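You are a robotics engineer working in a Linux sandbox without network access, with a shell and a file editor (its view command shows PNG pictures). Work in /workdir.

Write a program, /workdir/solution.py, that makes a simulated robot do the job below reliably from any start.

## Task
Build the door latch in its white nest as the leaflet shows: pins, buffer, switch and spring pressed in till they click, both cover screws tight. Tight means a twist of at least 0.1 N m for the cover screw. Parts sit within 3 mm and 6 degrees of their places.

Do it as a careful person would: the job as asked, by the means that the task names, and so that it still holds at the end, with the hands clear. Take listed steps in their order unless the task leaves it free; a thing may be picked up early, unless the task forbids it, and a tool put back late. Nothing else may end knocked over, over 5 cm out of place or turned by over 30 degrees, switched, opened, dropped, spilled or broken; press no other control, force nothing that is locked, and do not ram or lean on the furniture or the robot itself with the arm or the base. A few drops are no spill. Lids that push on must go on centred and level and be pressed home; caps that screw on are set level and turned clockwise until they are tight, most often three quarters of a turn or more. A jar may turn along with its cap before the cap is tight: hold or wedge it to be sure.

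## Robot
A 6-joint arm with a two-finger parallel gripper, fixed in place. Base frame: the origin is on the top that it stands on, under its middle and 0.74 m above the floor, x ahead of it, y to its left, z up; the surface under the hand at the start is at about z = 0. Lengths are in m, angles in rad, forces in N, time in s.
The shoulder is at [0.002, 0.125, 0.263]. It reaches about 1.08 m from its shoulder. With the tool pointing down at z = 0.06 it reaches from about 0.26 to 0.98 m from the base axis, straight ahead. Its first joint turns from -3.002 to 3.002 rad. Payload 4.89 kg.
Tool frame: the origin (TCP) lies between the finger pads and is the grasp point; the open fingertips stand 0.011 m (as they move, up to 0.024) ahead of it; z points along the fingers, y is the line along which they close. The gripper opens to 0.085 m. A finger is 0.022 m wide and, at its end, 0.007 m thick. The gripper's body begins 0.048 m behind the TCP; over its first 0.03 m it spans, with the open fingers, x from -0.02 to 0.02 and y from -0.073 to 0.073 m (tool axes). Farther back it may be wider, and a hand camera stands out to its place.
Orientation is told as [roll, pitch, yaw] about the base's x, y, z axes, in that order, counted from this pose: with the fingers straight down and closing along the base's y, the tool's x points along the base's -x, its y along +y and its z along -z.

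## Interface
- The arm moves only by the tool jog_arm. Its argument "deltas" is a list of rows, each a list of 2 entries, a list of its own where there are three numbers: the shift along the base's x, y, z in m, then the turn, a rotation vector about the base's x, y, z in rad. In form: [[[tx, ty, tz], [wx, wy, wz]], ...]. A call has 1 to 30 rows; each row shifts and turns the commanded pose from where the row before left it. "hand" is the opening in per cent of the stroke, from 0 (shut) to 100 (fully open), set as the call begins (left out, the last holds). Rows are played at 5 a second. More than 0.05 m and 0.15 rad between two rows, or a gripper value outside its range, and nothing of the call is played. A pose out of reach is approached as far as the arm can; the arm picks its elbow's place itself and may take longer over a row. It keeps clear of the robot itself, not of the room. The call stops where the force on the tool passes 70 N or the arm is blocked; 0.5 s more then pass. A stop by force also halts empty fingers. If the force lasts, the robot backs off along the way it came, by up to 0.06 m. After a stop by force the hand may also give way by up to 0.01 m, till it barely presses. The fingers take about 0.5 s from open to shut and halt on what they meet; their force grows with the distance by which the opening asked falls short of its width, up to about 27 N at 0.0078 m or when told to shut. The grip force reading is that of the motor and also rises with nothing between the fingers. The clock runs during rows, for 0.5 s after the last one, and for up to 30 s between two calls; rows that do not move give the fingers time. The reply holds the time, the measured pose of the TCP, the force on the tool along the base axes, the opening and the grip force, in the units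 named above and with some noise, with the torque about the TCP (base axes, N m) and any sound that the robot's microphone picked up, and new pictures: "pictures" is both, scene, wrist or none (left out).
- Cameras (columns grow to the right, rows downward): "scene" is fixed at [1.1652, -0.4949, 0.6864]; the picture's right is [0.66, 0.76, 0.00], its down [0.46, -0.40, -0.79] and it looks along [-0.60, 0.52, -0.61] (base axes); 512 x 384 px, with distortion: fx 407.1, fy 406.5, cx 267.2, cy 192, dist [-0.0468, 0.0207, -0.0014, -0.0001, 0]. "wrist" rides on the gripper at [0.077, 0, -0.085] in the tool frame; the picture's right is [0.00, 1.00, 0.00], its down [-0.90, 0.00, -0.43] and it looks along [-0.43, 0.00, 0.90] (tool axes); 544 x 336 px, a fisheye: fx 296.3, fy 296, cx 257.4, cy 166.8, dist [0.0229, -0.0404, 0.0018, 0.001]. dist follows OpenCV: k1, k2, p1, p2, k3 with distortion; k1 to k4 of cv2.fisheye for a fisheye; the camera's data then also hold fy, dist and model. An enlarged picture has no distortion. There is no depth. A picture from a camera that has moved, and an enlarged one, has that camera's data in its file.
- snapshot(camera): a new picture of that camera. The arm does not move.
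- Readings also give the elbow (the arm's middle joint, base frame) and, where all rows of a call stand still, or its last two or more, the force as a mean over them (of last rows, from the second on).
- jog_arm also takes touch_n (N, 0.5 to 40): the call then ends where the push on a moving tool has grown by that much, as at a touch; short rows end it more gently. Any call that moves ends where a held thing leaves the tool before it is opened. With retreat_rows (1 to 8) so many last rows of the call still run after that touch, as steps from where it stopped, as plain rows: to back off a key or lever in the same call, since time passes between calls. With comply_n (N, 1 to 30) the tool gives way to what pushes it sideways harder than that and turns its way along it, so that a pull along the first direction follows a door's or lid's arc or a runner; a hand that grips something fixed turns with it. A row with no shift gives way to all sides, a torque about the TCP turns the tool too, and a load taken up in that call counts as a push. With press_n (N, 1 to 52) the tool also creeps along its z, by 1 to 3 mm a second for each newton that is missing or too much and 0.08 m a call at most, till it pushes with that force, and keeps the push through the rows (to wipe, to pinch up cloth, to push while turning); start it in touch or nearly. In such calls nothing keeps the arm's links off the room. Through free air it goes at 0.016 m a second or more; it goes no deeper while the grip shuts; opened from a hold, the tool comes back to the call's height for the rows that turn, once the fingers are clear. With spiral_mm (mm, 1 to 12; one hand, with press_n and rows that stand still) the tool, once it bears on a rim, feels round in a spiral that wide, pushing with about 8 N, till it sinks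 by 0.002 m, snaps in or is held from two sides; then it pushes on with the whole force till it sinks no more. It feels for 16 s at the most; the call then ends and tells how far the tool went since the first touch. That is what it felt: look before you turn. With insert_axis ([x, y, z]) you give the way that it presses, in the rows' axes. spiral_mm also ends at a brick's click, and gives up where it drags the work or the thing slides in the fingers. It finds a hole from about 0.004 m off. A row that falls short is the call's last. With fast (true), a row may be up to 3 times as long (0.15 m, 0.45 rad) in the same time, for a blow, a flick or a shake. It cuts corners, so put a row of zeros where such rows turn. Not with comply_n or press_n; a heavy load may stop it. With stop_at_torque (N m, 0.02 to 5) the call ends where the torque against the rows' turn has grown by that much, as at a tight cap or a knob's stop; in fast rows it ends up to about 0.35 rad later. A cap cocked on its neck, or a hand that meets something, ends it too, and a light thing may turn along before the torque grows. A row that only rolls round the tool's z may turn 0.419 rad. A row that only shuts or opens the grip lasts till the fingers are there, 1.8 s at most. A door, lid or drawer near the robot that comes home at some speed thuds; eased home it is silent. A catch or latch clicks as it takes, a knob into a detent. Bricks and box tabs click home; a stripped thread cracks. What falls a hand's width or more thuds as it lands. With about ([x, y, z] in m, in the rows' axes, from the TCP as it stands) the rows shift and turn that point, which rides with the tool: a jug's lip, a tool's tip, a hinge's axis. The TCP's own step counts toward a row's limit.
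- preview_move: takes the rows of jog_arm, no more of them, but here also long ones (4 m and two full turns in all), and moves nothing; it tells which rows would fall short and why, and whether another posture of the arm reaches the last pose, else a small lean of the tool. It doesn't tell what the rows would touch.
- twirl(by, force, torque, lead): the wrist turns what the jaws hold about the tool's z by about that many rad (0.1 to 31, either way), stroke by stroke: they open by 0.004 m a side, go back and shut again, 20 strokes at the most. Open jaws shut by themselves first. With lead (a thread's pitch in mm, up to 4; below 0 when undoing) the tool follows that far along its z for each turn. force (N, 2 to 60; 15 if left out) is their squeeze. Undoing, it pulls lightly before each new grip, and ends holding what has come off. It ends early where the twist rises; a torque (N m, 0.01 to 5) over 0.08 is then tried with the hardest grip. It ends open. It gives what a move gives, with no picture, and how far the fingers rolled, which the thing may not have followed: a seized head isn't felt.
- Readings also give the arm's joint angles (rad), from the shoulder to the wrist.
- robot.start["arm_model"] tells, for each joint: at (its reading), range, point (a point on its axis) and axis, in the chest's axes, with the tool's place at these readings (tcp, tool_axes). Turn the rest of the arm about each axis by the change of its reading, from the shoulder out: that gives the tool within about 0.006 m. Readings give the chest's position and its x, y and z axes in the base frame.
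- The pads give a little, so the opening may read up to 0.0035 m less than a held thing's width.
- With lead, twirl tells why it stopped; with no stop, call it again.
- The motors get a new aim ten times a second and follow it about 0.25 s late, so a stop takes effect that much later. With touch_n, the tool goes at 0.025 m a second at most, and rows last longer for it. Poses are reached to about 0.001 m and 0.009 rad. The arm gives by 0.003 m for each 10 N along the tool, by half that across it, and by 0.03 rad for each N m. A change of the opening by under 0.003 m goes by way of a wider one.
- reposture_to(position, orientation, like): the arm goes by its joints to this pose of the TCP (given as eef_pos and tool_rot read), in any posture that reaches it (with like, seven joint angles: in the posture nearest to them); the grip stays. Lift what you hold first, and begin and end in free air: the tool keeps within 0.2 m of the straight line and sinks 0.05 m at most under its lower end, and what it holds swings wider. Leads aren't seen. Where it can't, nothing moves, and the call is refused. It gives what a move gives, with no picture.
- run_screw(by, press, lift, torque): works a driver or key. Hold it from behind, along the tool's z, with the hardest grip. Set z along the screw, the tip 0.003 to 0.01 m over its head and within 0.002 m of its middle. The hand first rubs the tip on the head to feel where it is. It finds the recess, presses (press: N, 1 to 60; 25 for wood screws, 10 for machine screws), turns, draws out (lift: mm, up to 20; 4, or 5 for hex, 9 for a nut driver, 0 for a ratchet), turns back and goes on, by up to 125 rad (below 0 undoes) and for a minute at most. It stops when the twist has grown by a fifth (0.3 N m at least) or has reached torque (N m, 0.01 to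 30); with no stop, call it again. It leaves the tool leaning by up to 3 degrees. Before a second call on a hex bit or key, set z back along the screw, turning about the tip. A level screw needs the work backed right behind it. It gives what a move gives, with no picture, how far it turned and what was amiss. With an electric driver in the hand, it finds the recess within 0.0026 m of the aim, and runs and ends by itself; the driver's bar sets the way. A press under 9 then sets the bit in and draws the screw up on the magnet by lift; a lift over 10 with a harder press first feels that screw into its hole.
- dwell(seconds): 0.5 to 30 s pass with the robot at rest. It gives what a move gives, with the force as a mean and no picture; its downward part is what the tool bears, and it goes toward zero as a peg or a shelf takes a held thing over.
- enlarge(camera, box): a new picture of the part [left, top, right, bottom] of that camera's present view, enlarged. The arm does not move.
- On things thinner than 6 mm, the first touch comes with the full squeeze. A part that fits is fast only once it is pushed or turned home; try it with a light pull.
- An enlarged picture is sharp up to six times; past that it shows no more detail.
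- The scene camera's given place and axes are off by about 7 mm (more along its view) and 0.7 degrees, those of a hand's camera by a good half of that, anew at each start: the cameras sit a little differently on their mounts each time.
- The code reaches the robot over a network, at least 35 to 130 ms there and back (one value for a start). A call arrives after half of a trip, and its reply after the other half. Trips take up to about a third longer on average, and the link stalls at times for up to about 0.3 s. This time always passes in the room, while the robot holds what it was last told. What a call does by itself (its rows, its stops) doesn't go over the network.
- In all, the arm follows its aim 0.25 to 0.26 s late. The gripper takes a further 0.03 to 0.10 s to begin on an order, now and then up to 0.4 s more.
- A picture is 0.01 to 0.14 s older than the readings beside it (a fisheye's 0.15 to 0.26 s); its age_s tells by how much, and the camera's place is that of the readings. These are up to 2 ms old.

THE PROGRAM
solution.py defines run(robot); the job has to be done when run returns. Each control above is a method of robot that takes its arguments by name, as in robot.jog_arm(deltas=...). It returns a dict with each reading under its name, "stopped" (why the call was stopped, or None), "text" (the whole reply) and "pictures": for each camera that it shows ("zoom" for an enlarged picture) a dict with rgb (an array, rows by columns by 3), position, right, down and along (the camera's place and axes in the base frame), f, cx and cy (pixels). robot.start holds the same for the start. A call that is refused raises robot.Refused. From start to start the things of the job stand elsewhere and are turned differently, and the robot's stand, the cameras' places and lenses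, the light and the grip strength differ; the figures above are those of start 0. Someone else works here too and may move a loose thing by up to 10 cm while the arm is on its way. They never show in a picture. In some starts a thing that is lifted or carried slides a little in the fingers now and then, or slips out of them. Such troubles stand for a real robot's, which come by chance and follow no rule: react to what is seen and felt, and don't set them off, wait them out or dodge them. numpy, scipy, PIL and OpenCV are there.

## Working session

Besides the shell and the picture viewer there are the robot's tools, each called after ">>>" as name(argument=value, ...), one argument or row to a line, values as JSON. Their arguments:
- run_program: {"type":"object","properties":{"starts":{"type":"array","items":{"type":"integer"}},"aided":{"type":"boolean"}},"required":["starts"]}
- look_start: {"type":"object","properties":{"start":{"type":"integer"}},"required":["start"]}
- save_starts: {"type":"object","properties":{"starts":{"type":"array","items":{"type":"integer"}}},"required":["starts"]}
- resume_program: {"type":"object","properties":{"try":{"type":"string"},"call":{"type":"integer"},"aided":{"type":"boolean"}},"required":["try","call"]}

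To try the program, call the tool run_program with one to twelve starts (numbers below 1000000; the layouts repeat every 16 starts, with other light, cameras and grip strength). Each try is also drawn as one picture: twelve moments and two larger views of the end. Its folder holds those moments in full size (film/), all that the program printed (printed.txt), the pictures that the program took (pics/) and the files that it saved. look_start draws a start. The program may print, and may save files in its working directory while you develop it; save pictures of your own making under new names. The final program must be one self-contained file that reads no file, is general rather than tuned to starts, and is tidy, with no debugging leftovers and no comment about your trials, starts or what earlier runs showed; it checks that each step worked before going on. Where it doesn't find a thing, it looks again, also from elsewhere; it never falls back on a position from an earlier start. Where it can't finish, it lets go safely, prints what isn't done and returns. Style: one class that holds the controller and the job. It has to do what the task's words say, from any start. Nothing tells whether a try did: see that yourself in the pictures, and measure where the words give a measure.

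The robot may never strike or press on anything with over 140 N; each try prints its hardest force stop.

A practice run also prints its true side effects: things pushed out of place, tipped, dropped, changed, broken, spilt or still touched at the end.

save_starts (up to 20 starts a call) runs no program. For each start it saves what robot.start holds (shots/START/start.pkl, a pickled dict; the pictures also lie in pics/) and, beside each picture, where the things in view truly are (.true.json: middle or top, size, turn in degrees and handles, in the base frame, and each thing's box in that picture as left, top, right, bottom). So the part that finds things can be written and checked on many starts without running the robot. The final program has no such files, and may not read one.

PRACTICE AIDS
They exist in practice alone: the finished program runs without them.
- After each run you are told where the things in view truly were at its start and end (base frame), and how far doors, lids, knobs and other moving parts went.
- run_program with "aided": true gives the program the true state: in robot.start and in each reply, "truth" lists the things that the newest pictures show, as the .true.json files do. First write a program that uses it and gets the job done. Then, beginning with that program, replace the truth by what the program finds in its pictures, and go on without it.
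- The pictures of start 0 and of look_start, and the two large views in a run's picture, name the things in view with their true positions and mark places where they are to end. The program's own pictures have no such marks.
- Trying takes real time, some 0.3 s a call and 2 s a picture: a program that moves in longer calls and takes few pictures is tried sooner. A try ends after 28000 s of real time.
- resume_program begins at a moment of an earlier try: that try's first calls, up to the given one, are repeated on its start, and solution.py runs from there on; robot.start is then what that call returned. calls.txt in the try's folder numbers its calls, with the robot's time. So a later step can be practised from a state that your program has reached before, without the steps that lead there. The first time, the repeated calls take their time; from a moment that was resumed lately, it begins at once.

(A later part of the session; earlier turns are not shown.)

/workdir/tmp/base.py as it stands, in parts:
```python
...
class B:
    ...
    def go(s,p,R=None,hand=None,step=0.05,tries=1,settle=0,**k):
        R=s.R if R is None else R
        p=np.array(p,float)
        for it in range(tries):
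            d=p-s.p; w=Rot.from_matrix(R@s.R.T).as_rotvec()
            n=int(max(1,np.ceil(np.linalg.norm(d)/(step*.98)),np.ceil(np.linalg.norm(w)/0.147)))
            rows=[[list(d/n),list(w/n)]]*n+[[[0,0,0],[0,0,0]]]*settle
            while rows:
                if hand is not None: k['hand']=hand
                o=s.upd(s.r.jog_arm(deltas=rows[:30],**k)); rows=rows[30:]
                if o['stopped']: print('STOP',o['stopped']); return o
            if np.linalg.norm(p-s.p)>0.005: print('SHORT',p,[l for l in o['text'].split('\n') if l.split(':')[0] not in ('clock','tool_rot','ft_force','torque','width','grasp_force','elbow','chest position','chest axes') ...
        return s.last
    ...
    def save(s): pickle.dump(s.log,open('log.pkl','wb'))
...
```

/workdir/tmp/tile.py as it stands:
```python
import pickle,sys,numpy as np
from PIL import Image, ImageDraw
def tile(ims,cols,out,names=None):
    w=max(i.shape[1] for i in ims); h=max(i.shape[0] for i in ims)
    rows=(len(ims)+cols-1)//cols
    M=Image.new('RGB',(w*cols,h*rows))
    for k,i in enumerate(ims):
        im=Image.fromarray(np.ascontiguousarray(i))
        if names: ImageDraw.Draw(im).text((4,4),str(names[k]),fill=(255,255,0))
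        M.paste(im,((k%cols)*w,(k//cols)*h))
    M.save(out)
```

>>> run_program(
  starts=[7],
  aided=true,
)

```text
start 7: the program ran to its end; ended at 283 s after 165 calls; force stops 0; side effects: none; picture: runs/007_start7/film.png
truly, at the start (base frame, m): latch frame middle [0.341, 0.017, 0.012], turned 60.0 degrees; latch claw middle [0.319, 0.24, 0.008], turned -106.0 degrees; latch pawl middle [0.574, 0.233, 0.008], turned -81.0 degrees; release lever middle [0.407, 0.149, 0.01], turned -157.0 degrees; latch cover middle [0.723, 0.225, 0.009], turned -57.0 degrees; pivot pin middle [0.809, 0.203, 0.015], turned 161.0 degrees; pivot pin middle [0.668, -0.029, 0.015], turned 110.0 degrees; rubber buffer middle [0.751, -0.046, 0.009], turned 69.0 degrees; micro switch middle [0.522, 0.009, 0.008], turned -136.0 degrees; pawl spring middle [0.73, 0.098, 0.007], turned 114.0 degrees; cover screw middle [0.975, 0.156, 0.008], turned 172.0 degrees; cover screw middle [0.97, 0.11, 0.008], turned 177.0 degrees
truly, at the end (base frame, m): latch frame middle [0.341, 0.017, 0.012], turned 60.0 degrees; latch claw middle [0.319, 0.24, 0.008], turned -106.0 degrees; latch pawl middle [0.574, 0.233, 0.008], turned -81.0 degrees; release lever middle [0.407, 0.149, 0.01], turned -157.0 degrees; latch cover middle [0.723, 0.225, 0.009], turned -57.0 degrees; pivot pin middle [0.809, 0.203, 0.015], turned 161.0 degrees; pivot pin middle [0.668, -0.029, 0.015], turned 110.0 degrees; rubber buffer middle [0.751, -0.046, 0.009], turned 69.0 degrees; micro switch middle [0.522, 0.009, 0.008], turned -136.0 degrees; pawl spring middle [0.73, 0.098, 0.007], turned 114.0 degrees; cover screw middle [0.975, 0.156, 0.008], turned 172.0 degrees; cover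 screw middle [0.97, 0.11, 0.008], turned 177.0 degrees; leaflet middle [0.631, 0.447, 0.133], turned -4.0 degrees; electric cross screwdriver middle [0.931, 0.225, 0.159], turned 15.0 degrees; way bar (green end pushed in: it drives in; red: o middle [0.932, 0.221, 0.108], slid to 0.005 (shut -0.005, open 0.005); electric cross screwdriver shaft middle [0.931, 0.226, 0.055], turned to -0.0 degrees (shut 0.0, open 360.0)
truly, parts that move: way bar (green end pushed in: it drives in; red: o slides from -5 (shut) to 5 (open) mm: 5 at the start, 5 to 5 on the way, 5 at the end; electric cross screwdriver shaft turns from 0 (shut) to 360 (open) degrees: -0 at the start, -0 to -0 on the way, -0 at the end
[0.499, -0.0006, 0.251] [0.0, 0.0, 0.0] [ 0.421  -0.0007  0.3358] [ 4.303e-01  3.000e-04 -9.027e-01] [-0.5, -0.1, -0.1] [0.04, 0.02, -0.02] [-0.311, -0.052, 0.0, 2.143, 2.089, 1.571, -0.311] 3.7539710998535156
[0.499, -0.0006, 0.251] [0.0, 0.0, 0.0] [ 0.421  -0.0007  0.3358] [ 4.303e-01  3.000e-04 -9.027e-01] [0.1, 0.2, -0.9] [0.0, -0.01, 0.02] [-0.311, -0.052, 0.0, 2.142, 2.089, 1.571, -0.311] 6.440213441848755
[0.499, -0.0006, 0.251] [0.0, 0.0, 0.0] [ 0.421  -0.0007  0.3358] [ 4.303e-01  3.000e-04 -9.027e-01] [0.7, -0.1, 0.5] [0.02, 0.0, 0.0] [-0.311, -0.052, 0.0, 2.142, 2.089, 1.571, -0.311] 9.194902420043945
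[0.499, -0.0006, 0.251] [0.0, 0.0, 0.0] [ 0.421  -0.0007  0.3358] [ 4.303e-01  3.000e-04 -9.027e-01] [-0.9, 0.7, 0.0] [0.05, -0.01, 0.0] [-0.311, -0.052, 0.0, 2.143, 2.089, 1.571, -0.311] 11.575694561004639
latch frame 38.812602519989014 32.3
latch claw 65.56723737716675 59.9
latch pawl 91.65889620780945 86.7
release lever 115.76737999916077 113.4
latch cover 138.926518201828 141.0
pivot pin2 163.67253398895264 170.9
rubber buffer 188.39082717895508 200.6
SHORT [0.39579666 0.00682408 0.07719321] ['eef_pos: [0.4418, -0.0469, 0.0832]', 'joint angles: [-1.051, 0.41, 0.0, 2.782, 3.084, 0.768, -1.747]', "out of reach, approached as far as the arm can: row 5 (row 5: the arm would meet the robot's body; short by 0.006 m and 0.052 rad)", "joints allow a turn about the tool's z of: [4.712, -1.222]"]
micro switch 212.5104534626007 228.6
pawl spring 239.1597352027893 258.7
nest 259.3887040615082 283.2
```

```bash
cd /workdir; python3 -c "
import sys; sys.path.insert(0,'tmp')
from tile import *
import cv2
L=pickle.load(open('runs/007_start7/log.pkl','rb'))
l=[x for x in L if x[0].split('_')[0] in ('pivot pin2','rubber buffer','micro switch','pawl spring') and x[0][-1] in '01256']
tile([cv2.resize(x[1]['rgb'],(380,380),interpolation=cv2.INTER_AREA) for x in l],5,f'tmp/p0.png',[x[0] for x in l])
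l=[x for x in L if x[0].split('_')[0] in ('latch frame','latch claw','latch pawl','release lever','latch cover') and x[0][-1] in '5']+[x for x in L if x[0]=='nest_0']
tile([x[1]['rgb'] for x in l],3,f'tmp/p1.png',[x[0] for x in l])
"
```

```text
(no output)
```

View /workdir/tmp/p0.png

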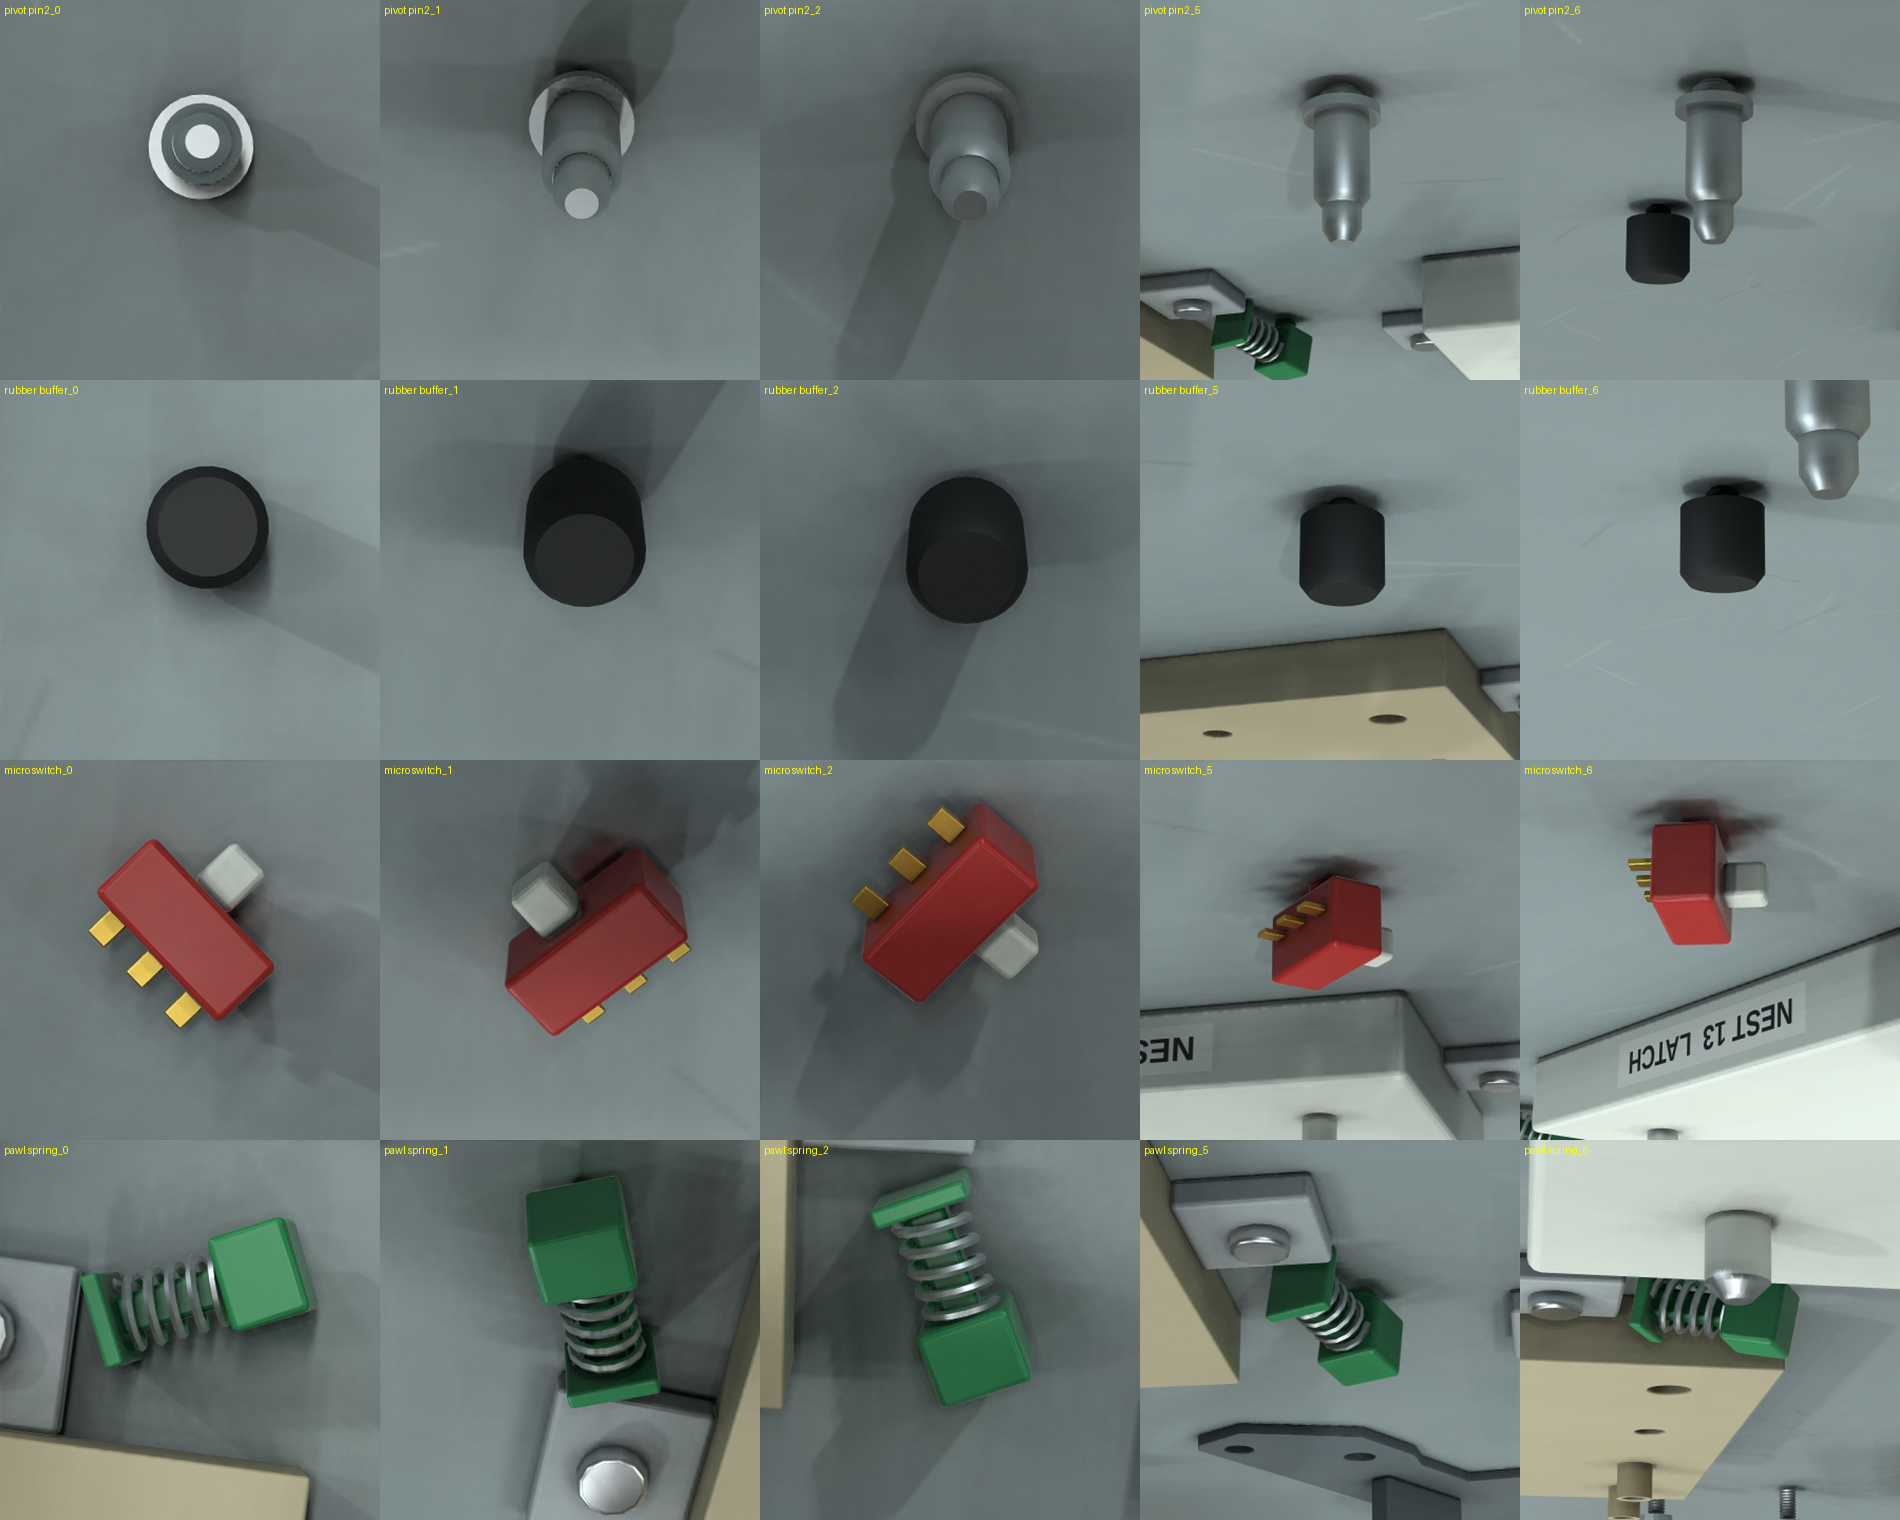

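View /workdir/tmp/p1.png

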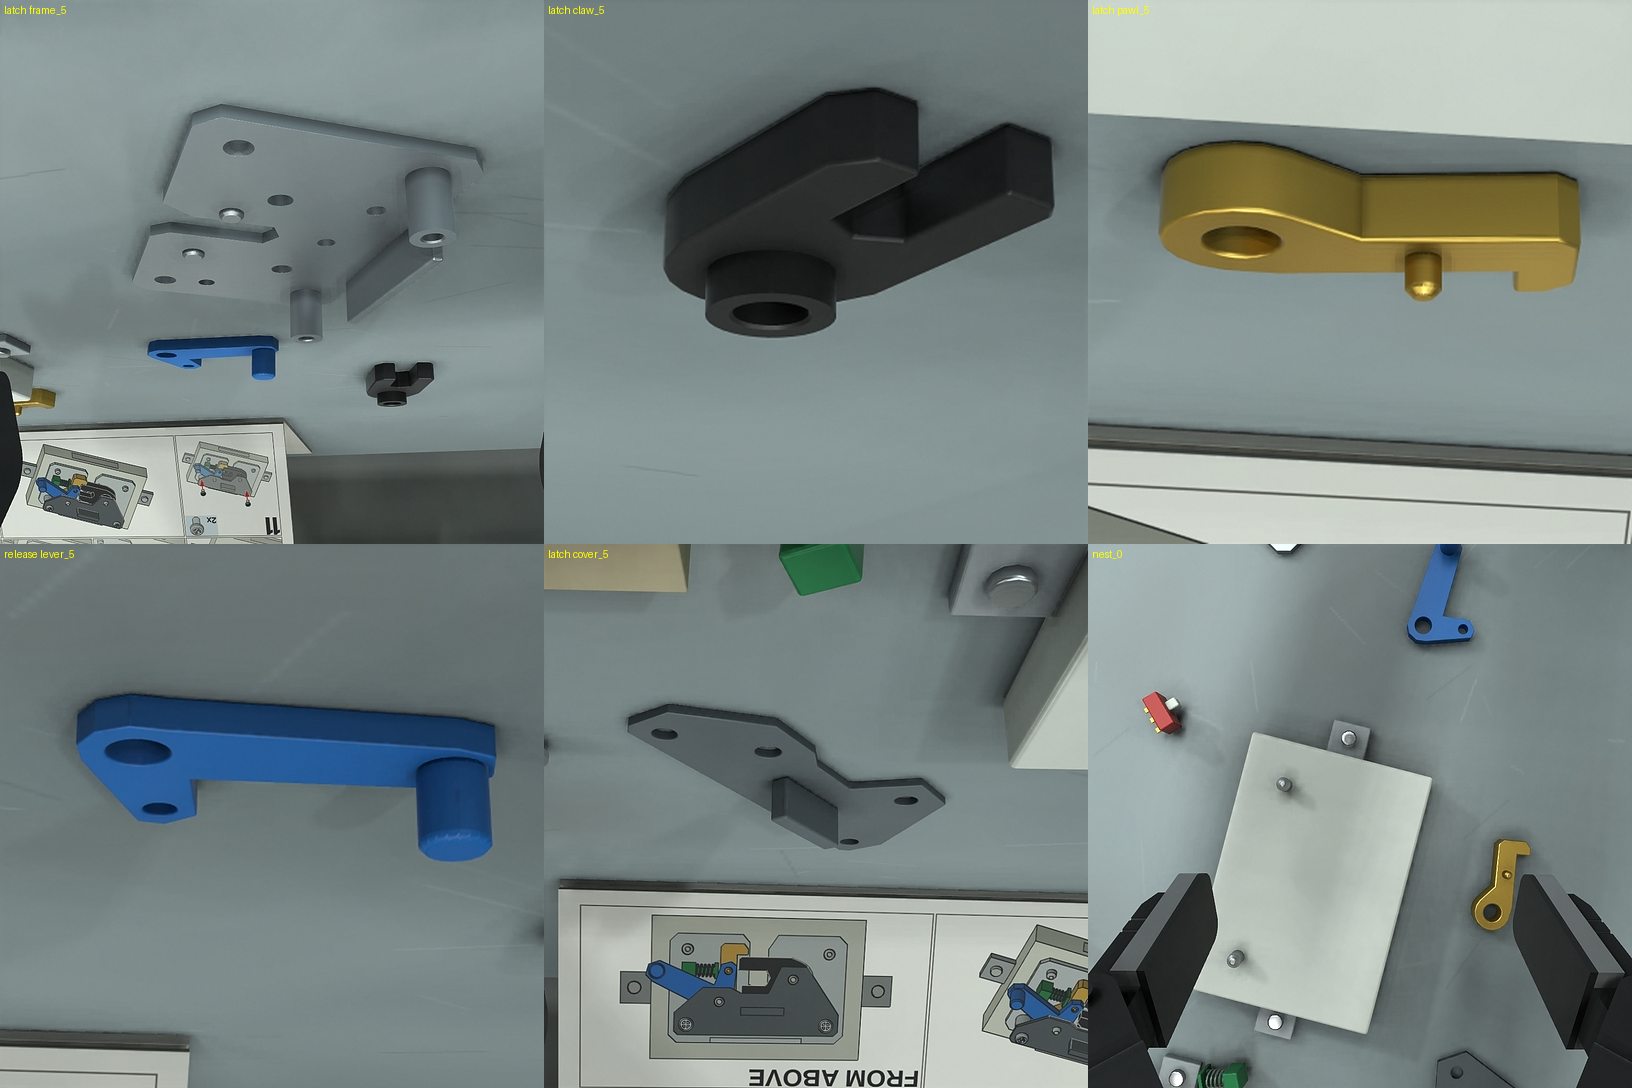

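```bash
mkdir -p /workdir/src; cd /workdir; cat > src/geom.py <<'E'
from types import SimpleNamespace as Bag

import cv2
import numpy as np
from scipy.spatial import ConvexHull
from scipy.spatial.transform import Rotation

# ---------------------------------------------------------------------------
# Poses.  Lengths are in mm throughout; a pose is a 4 x 4 matrix.
# ---------------------------------------------------------------------------


def pose(shift=(0, 0, 0), turn=(0, 0, 0)):
    """The pose with this shift and this rotation vector."""
    m = np.eye(4)
    m[:3, :3] = cv2.Rodrigues(np.array(turn, float))[0]
    m[:3, 3] = shift
    return m


def flat(x, y, z=0.0, yaw=0.0):
    return pose((x, y, z), (0, 0, yaw))


def inv(m):
    out = np.eye(4)
    out[:3, :3] = m[:3, :3].T
    out[:3, 3] = -m[:3, :3].T @ m[:3, 3]
    return out


def apply(m, points):
    return np.asarray(points, float) @ m[:3, :3].T + m[:3, 3]


def rotvec(m):
    return Rotation.from_matrix(m[:3, :3]).as_rotvec()


def unit(v):
    v = np.asarray(v, float)
    return v / np.maximum(np.linalg.norm(v, axis=-1, keepdims=True), 1e-9)


def wrap(angle):
    return (angle + np.pi) % (2 * np.pi) - np.pi


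def heading(v):
    return np.arctan2(v[1], v[0])


def angle_between(a, b):
    return np.arccos(np.clip(unit(a) @ unit(b), -1, 1))


def shifted(m, shift):
    """The pose m, moved along the base's axes."""
    return pose(shift) @ m


def turned(m, turn, about):
    """The pose m, turned by a rotation vector (base axes) about a point."""
    return pose(about) @ pose(turn=turn) @ pose(-np.asarray(about, float)) @ m


# ---------------------------------------------------------------------------
# Shapes: solids made of prisms and turned pieces, with the edges they show.
# ---------------------------------------------------------------------------

CELL = 0.25
FACETS = 32


def ring(x, y, radius, first=0.0, last=360.0, count=FACETS):
    angles = np.radians(np.linspace(first, last, count, endpoint=last - first != 360))
    return [(x + radius * np.cos(a), y + radius * np.sin(a)) for a in angles]


def prism(outline, low, high, holes=(), seen=True):
    """An upright prism with round holes (x, y, radius); unseen ones only hide others."""
    points = np.array(outline, float)
    if cv2.contourArea(points.astype(np.float32), True) < 0:
        points = points[::-1]
    return Bag(outline=points, low=low, high=high, holes=holes, profile=None, seen=seen)


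def block(x0, x1, y0, y1, low, high, holes=(), seen=True):
    return prism([(x0, y0), (x1, y0), (x1, y1), (x0, y1)], low, high, holes, seen)


def lathe(x, y, profile, bore=0.0):
    """A turned piece; its profile is a list of (radius, z) from the bottom up."""
    profile = np.array(profile, float)
    return Bag(outline=np.array(ring(x, y, profile[:, 0].max())), low=profile[0, 1], high=profile[-1, 1],
               holes=[(x, y, bore)] if bore else [], profile=profile, centre=(x, y), seen=True)


def piece_edges(piece):
    """The edges of one piece as (from, to, normal of one face, normal of the other)."""
    up = np.array([0.0, 0.0, 1.0])
    edges = []

    def band(lower, upper, below, above):
        """The faces between two loops; below and above are the next faces' normals."""
        sides = unit(np.cross(np.roll(lower, -1, 0) - lower, upper - lower))
        for i, side in enumerate(sides):
            j = (i + 1) % len(lower)
            edges.append((lower[i], upper[i], sides[i - 1], side))
            edges.append((lower[i], lower[j], np.broadcast_to(below, sides.shape)[i], side))
            if above is not None:
                edges.append((upper[i], upper[j], above, side))
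        return sides

    def loop(outline, z):
        return np.column_stack([outline, np.full(len(outline), z)])

    if piece.profile is None:
        band(loop(piece.outline, piece.low), loop(piece.outline, piece.high), -up, up)
    else:
        loops = [loop(ring(*piece.centre, radius), z) for radius, z in piece.profile]
        below = -up
        for k in range(len(loops) - 1):
            below = band(loops[k], loops[k + 1], below, up if k == len(loops) - 2 else None)
    for x, y, radius in piece.holes:
        outline = ring(x, y, radius)[::-1]
        band(loop(outline, piece.low), loop(outline, piece.high), -up, up)
    return edges


def height_maps(pieces):
    """The lowest and highest z of the solid over each cell of a grid."""
    corners = np.vstack([p.outline for p in pieces])
    origin = corners.min(0) - 2
    nx, ny = np.ceil((corners.max(0) + 2 - origin) / CELL).astype(int)
    xs, ys = np.meshgrid(origin[0] + CELL * np.arange(nx), origin[1] + CELL * np.arange(ny))
    low, high = np.full((ny, nx), 1e3, np.float32), np.full((ny, nx), -1e3, np.float32)
    for piece in pieces:
        layers = []
        if piece.profile is None:
            mask = np.zeros((ny, nx), np.uint8)
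            cv2.fillPoly(mask, [np.round((piece.outline - origin) / CELL * 16).astype(np.int32)], 1, shift=4)
            layers.append((cv2.erode(mask, np.ones((3, 3), np.uint8)) > 0, piece.low, piece.high))
        else:
            radii = np.hypot(xs - piece.centre[0], ys - piece.centre[1])
            for a, b in zip(piece.profile, piece.profile[1:]):
                layers += [(radii < r - CELL, z, z) for r, z in np.linspace(a, b, 6)]
        for mask, bottom, top in layers:
            for x, y, radius in piece.holes:
                mask = mask & (np.hypot(xs - x, ys - y) > radius + CELL)
            low[mask] = np.minimum(low[mask], bottom)
            high[mask] = np.maximum(high[mask], top)
    return origin, low, high


def solid(*pieces, spacing=1.0):
    """Joins pieces and samples their edges about every `spacing` mm."""
    origin, low, high = height_maps(pieces)
    shape = Bag(origin=origin, low=low, high=high, pieces=pieces)
    rows, corners = [], []
    for piece in pieces:
        owed = 0.5
        for a, b, n1, n2 in piece_edges(piece):
            corners.append(a)
            share = np.linalg.norm(b - a) / spacing
            count = int(owed + share)
            owed += share - count
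            if piece.seen:
                rows += [np.r_[a + (b - a) * (k + 0.5) / count, unit(b - a), n1, n2] for k in range(count)]
    rows = np.array(rows)
    shape.points, shape.tangents, shape.n1, shape.n2 = (rows[:, k:k + 3] for k in (0, 3, 6, 9))
    shape.sharp = np.sum(shape.n1 * shape.n2, 1) < 0.85
    corners = np.array(corners)
    shape.hull = corners[ConvexHull(corners).vertices]
    shape.middle = (corners.min(0) + corners.max(0)) / 2
    shape.radius = np.linalg.norm(shape.hull - shape.middle, axis=1).max()
    return shape


def inside(shape, points):
    cells = np.round((points[..., :2] - shape.origin) / CELL).astype(int)
    ix = np.clip(cells[..., 0], 0, shape.low.shape[1] - 1)
    iy = np.clip(cells[..., 1], 0, shape.low.shape[0] - 1)
    return (points[..., 2] > shape.low[iy, ix] + 0.1) & (points[..., 2] < shape.high[iy, ix] - 0.1)


RAY_STEPS = np.r_[0.4:3:0.4, 3:16:0.8, 16:70:1.5]


def hidden(shape, points, eye):
    """Which points the shape hides from the eye (all in the shape's frame)."""
    rays = unit(eye - points)
    return inside(shape, points[:, None] + rays[:, None] * RAY_STEPS[:, None]).any(1)


def visible_edges(shape, where, eye, others=()):
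    """The edge samples that an eye sees of a shape: points, tangents (shape's frame), on the outline."""
    local_eye = apply(inv(where), eye)
    rays = local_eye - shape.points
    front1, front2 = np.sum(shape.n1 * rays, 1) > 0, np.sum(shape.n2 * rays, 1) > 0
    outline = front1 != front2
    chosen = np.flatnonzero(outline | (front1 & front2 & shape.sharp))
    chosen = chosen[~hidden(shape, shape.points[chosen], local_eye)]
    for other, other_where in others:
        back = inv(other_where)
        chosen = chosen[~hidden(other, apply(back @ where, shape.points[chosen]), apply(back, eye))]
    return shape.points[chosen], shape.tangents[chosen], outline[chosen]
E
cat > tmp/dev.py <<'E'
import sys, pickle, json
sys.path.insert(0,'/workdir/src'); sys.path.insert(0,'/workdir/tmp')
from geom import *
from tile import tile
np.set_printoptions(precision=3,suppress=True,linewidth=200)
R0=np.diag([-1.,1.,-1.])
def camT(z):
    T=np.eye(4); M=np.array([z['right'],z['down'],z['along']]).T
    u,s,vt=np.linalg.svd(M); T[:3,:3]=u@vt; T[:3,3]=np.array(z['position'])*1000; return T
def toolT(p,r):
    T=np.eye(4); T[:3,:3]=Rotation.from_euler('xyz',r).as_matrix()@R0; T[:3,3]=np.array(p)*1000; return T
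def mkview(z,p=None,r=None):
    img=cv2.GaussianBlur(np.sqrt(z['rgb'].astype(np.float32)+8)*16,(0,0),0.9)
    return Bag(rgb=z['rgb'],img=img,given=camT(z),cam=camT(z),f=z['f'],c=np.array([z['cx'],z['cy']]),tool=None if p is None else toolT(p,r))
def project(v,P):
    q=apply(inv(v.cam),P); return q[...,:2]/q[...,2:]*v.f+v.c
def match(v,where,pts,tan,reach):
    P=apply(where,pts); uv=project(v,P); t=unit(project(v,P+0.3*tan@where[:3,:3].T)-uv); n=np.c_[-t[:,1],t[:,0]]
    s=np.arange(-int(reach)-2,int(reach)+3)
    prof=0
    for k in (-2,0,2):
        g=(uv[:,None]+n[:,None]*s[:,None]+t[:,None]*k).astype(np.float32)
        prof=prof+cv2.remap(v.img,g[...,0],g[...,1],cv2.INTER_LINEAR,borderMode=cv2.BORDER_REPLICATE)/3
    d=np.linalg.norm(prof[:,2:]-prof[:,:-2],axis=2)/2; s=s[1:-1]
    pk=(d[:,1:-1]>=d[:,:-2])&(d[:,1:-1]>d[:,2:])
    sc=pk*np.sqrt(d[:,1:-1])*np.exp(-0.5*(s[1:-1]/(0.6*reach))**2)
    i=sc.argmax(1)+1; r=np.arange(len(i)); a,b,c=d[r,i-1],d[r,i],d[r,i+1]
    off=s[i]+0.5*(a-c)/np.minimum(a-2*b+c,-1e-6)
    w=np.clip((b-1.0)/5,0,1)*(sc.max(1)>0)
    h,wd=v.img.shape[:2]; w*=(uv[:,0]>2)&(uv[:,1]>2)&(uv[:,0]<wd-3)&(uv[:,1]<h-3)
    return uv+n*np.clip(off,-reach,reach)[:,None],n,w
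def overlay(v,items,scale=1):
    im=cv2.resize(v.rgb,None,fx=scale,fy=scale,interpolation=cv2.INTER_CUBIC).copy()
    for shape,where in items:
        pts,tan,o=visible_edges(shape,where,v.cam[:3,3])
        for q,oo in zip(project(v,apply(where,pts)),o):
            q=((q+0.5)*scale-0.5)
            if abs(q).max()<5000: cv2.circle(im,(int(q[0]*16),int(q[1]*16)),10,(255,0,255) if oo else (255,255,0),-1,cv2.LINE_AA,4)
    return im
def ortho(v,where,z,x0,x1,y0,y1,k=8,grid=5):
    xs,ys=np.meshgrid(np.arange(x0,x1,1/k),np.arange(y1,y0,-1/k))
    uv=project(v,apply(where,np.dstack([xs,ys,np.full_like(xs,z)]))).astype(np.float32)
    im=cv2.remap(v.rgb,uv[...,0],uv[...,1],cv2.INTER_CUBIC).copy()
    if grid:
        g=im.copy()
        for x in range(int(np.ceil(x0/grid))*grid,int(x1),grid):
            cv2.line(g,(int((x-x0)*k),0),(int((x-x0)*k),im.shape[0]),(0,255,255) if x%(2*grid)==0 else (0,160,160),1)
        for y in range(int(np.ceil(y0/grid))*grid,int(y1),grid):
            cv2.line(g,(0,int((y1-y)*k)),(im.shape[1],int((y1-y)*k)),(0,255,255) if y%(2*grid)==0 else (0,160,160),1)
        im=cv2.addWeighted(im,0.7,g,0.3,0)
        for x in range(int(np.ceil(x0/10))*10,int(x1),10): cv2.putText(im,str(x),(int((x-x0)*k)+2,12),0,0.4,(255,255,0))
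        for y in range(int(np.ceil(y0/10))*10,int(y1),10): cv2.putText(im,str(y),(2,int((y1-y)*k)-2),0,0.4,(255,255,0))
    return im
def load(run):
    return {l[0]:mkview(l[1],l[3],l[4]) for l in pickle.load(open(f'/workdir/runs/{run}/log.pkl','rb'))}
def truth(s):
    T={}
    for t in json.load(open(f'/workdir/shots/{s}/pics/000_scene.true.json'))['things']:
        n=t['name']; n=n+'2' if n in T else n
        T[n]=t
    return T
E
cat > tmp/cal0.py <<'E'
from dev import *
from scipy.optimize import least_squares
V=load('007_start7'); T=truth(7)
buf=solid(lathe(0,0,[(2.7,0),(2.7,4),(7.5,4),(7.5,16),(6,18)]),spacing=0.7)
pin=solid(lathe(0,0,[(3.7,0),(3.7,3),(7,3),(7,5),(5,5),(5,20),(3.5,21.5),(3.5,26.5),(2,29)]),spacing=0.7)
# features: silhouette centroid of the buffer as a first guess
obs=[]
for k in range(7):
    v=V[f'rubber buffer_{k}']; m=(v.rgb.max(2)<70).astype(np.uint8); m=cv2.morphologyEx(m,cv2.MORPH_OPEN,np.ones((15,15)))
    n,l,st,ce=cv2.connectedComponentsWithStats(m); i=1+st[1:,4].argmax(); obs.append((v,ce[i]))
def res(x):
    out=[]
    for v,c in obs:
        v.cam=v.given@pose(x[:3],x[3:6]/200); out+=list(project(v,np.array([x[6],x[7],x[8]]))-c)
    return np.r_[out,x[3:6]*0.3]
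r=least_squares(res,np.r_[np.zeros(6),751,-46,11]); print(r.x,r.fun)
pickle.dump(r.x,open('/workdir/tmp/c0.pkl','wb'))
E
cd tmp; python3 cal0.py
```

```text
[ -1.486   4.791  24.514   0.026   0.245  -0.636 750.385 -45.809   8.673] [-0.552 -0.026 -0.229  2.61   0.709 -0.322  1.318 -1.35  -1.244 -0.991 -1.394  1.79   1.393 -1.712  0.008  0.074 -0.191]
```

```bash
cd /workdir/tmp; sed -i 's/return np.r_\[out,x\[3:6\]\*0.3\]/return np.r_[out,x[3:6]*0.3,x[2]]/' cal0.py; python3 cal0.py; cat > o1.py <<'E'
from dev import *
V=load('007_start7'); T=truth(7); x=pickle.load(open('c0.pkl','rb'))
for v in V.values(): v.cam=v.given@pose(x[:3],x[3:6]/200)
def W(n): t=T[n]; return flat(t['centre'][0]*1000,t['centre'][1]*1000,0,np.radians(t['yaw']))
a=ortho(V['latch frame_0'],W('latch frame'),3,-70,70,-47,47,7)
b=ortho(V['latch cover_0'],W('latch cover'),3,-70,70,-32,32,7)
from PIL import Image
Image.fromarray(np.vstack([a,b])).save('a.png')
E
python3 o1.py
```

```text
[ -2.076   5.753   0.378   0.276   0.594  -0.34  750.397 -45.702   8.765] [ 0.013  0.001 -0.217  3.172  0.946 -2.596  1.79  -0.801 -2.551  0.145 -1.47   0.997  1.494 -0.921  0.083  0.178 -0.102  0.378]
```

View /workdir/tmp/a.png

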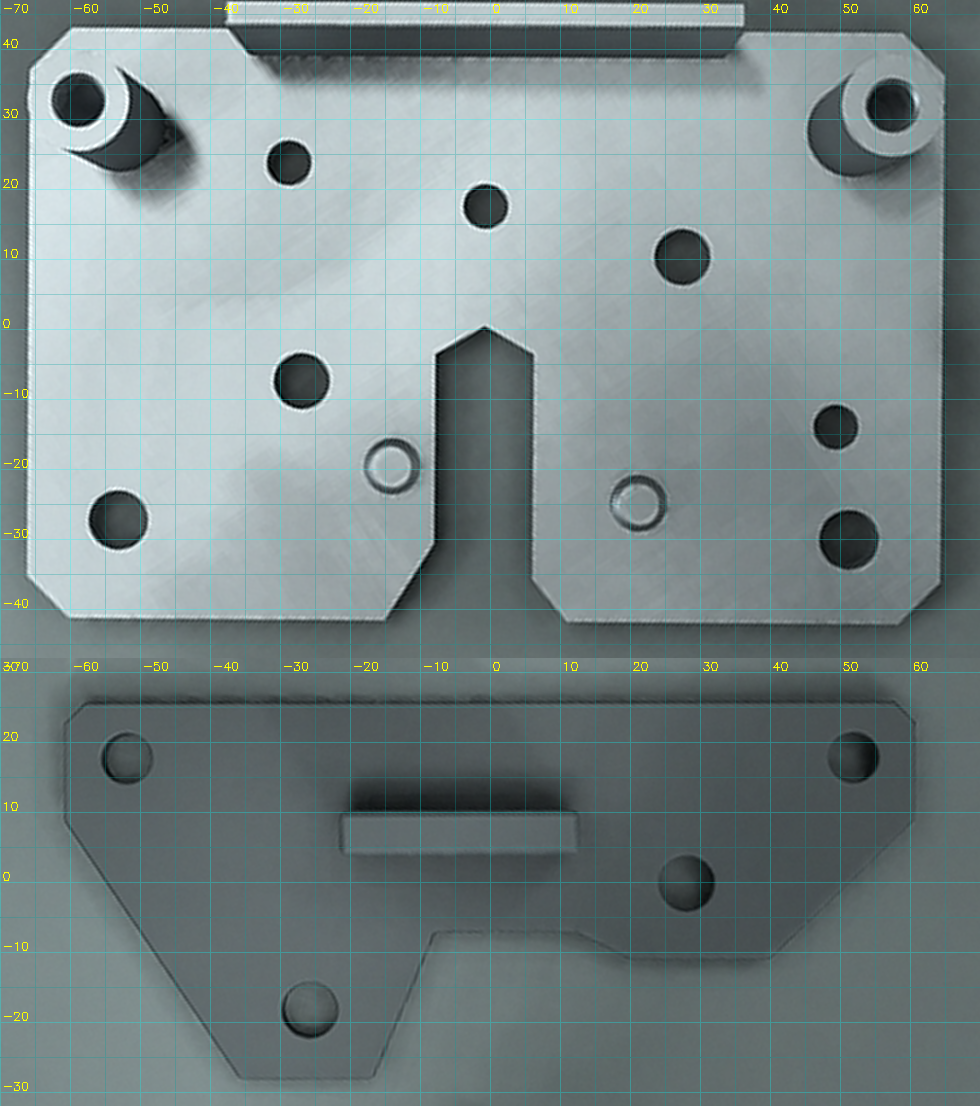

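```bash
cd /workdir/tmp; cat > o2.py <<'E'
from dev import *
V=load('007_start7'); T=truth(7); x=pickle.load(open('c0.pkl','rb'))
for v in V.values(): v.cam=v.given@pose(x[:3],x[3:6]/200)
def W(n): t=T[n]; return flat(t['centre'][0]*1000,t['centre'][1]*1000,0,np.radians(t['yaw']))
a=ortho(V['latch claw_0'],W('latch claw'),10,-35,35,-30,30,8)
b=ortho(V['latch pawl_0'],W('latch pawl'),10,-35,35,-30,30,8)
c=ortho(V['release lever_0'],W('release lever'),5,-35,35,-30,30,8)
d=ortho(V['micro switch_0'],W('micro switch'),17,-17.5,17.5,-15,15,16)
e=ortho(V['pawl spring_0'],W('pawl spring'),15,-17.5,17.5,-15,15,16)
f=ortho(V['nest_0'],flat(550,140,0,np.radians(-14)),20,-112,112,-96,96,2.5,10)
a=(255*(a/255)**0.6).astype(np.uint8)
tile([a,b,c,d,e,f],3,'a.png')
E
python3 o2.py
```

```text
(no output)
```

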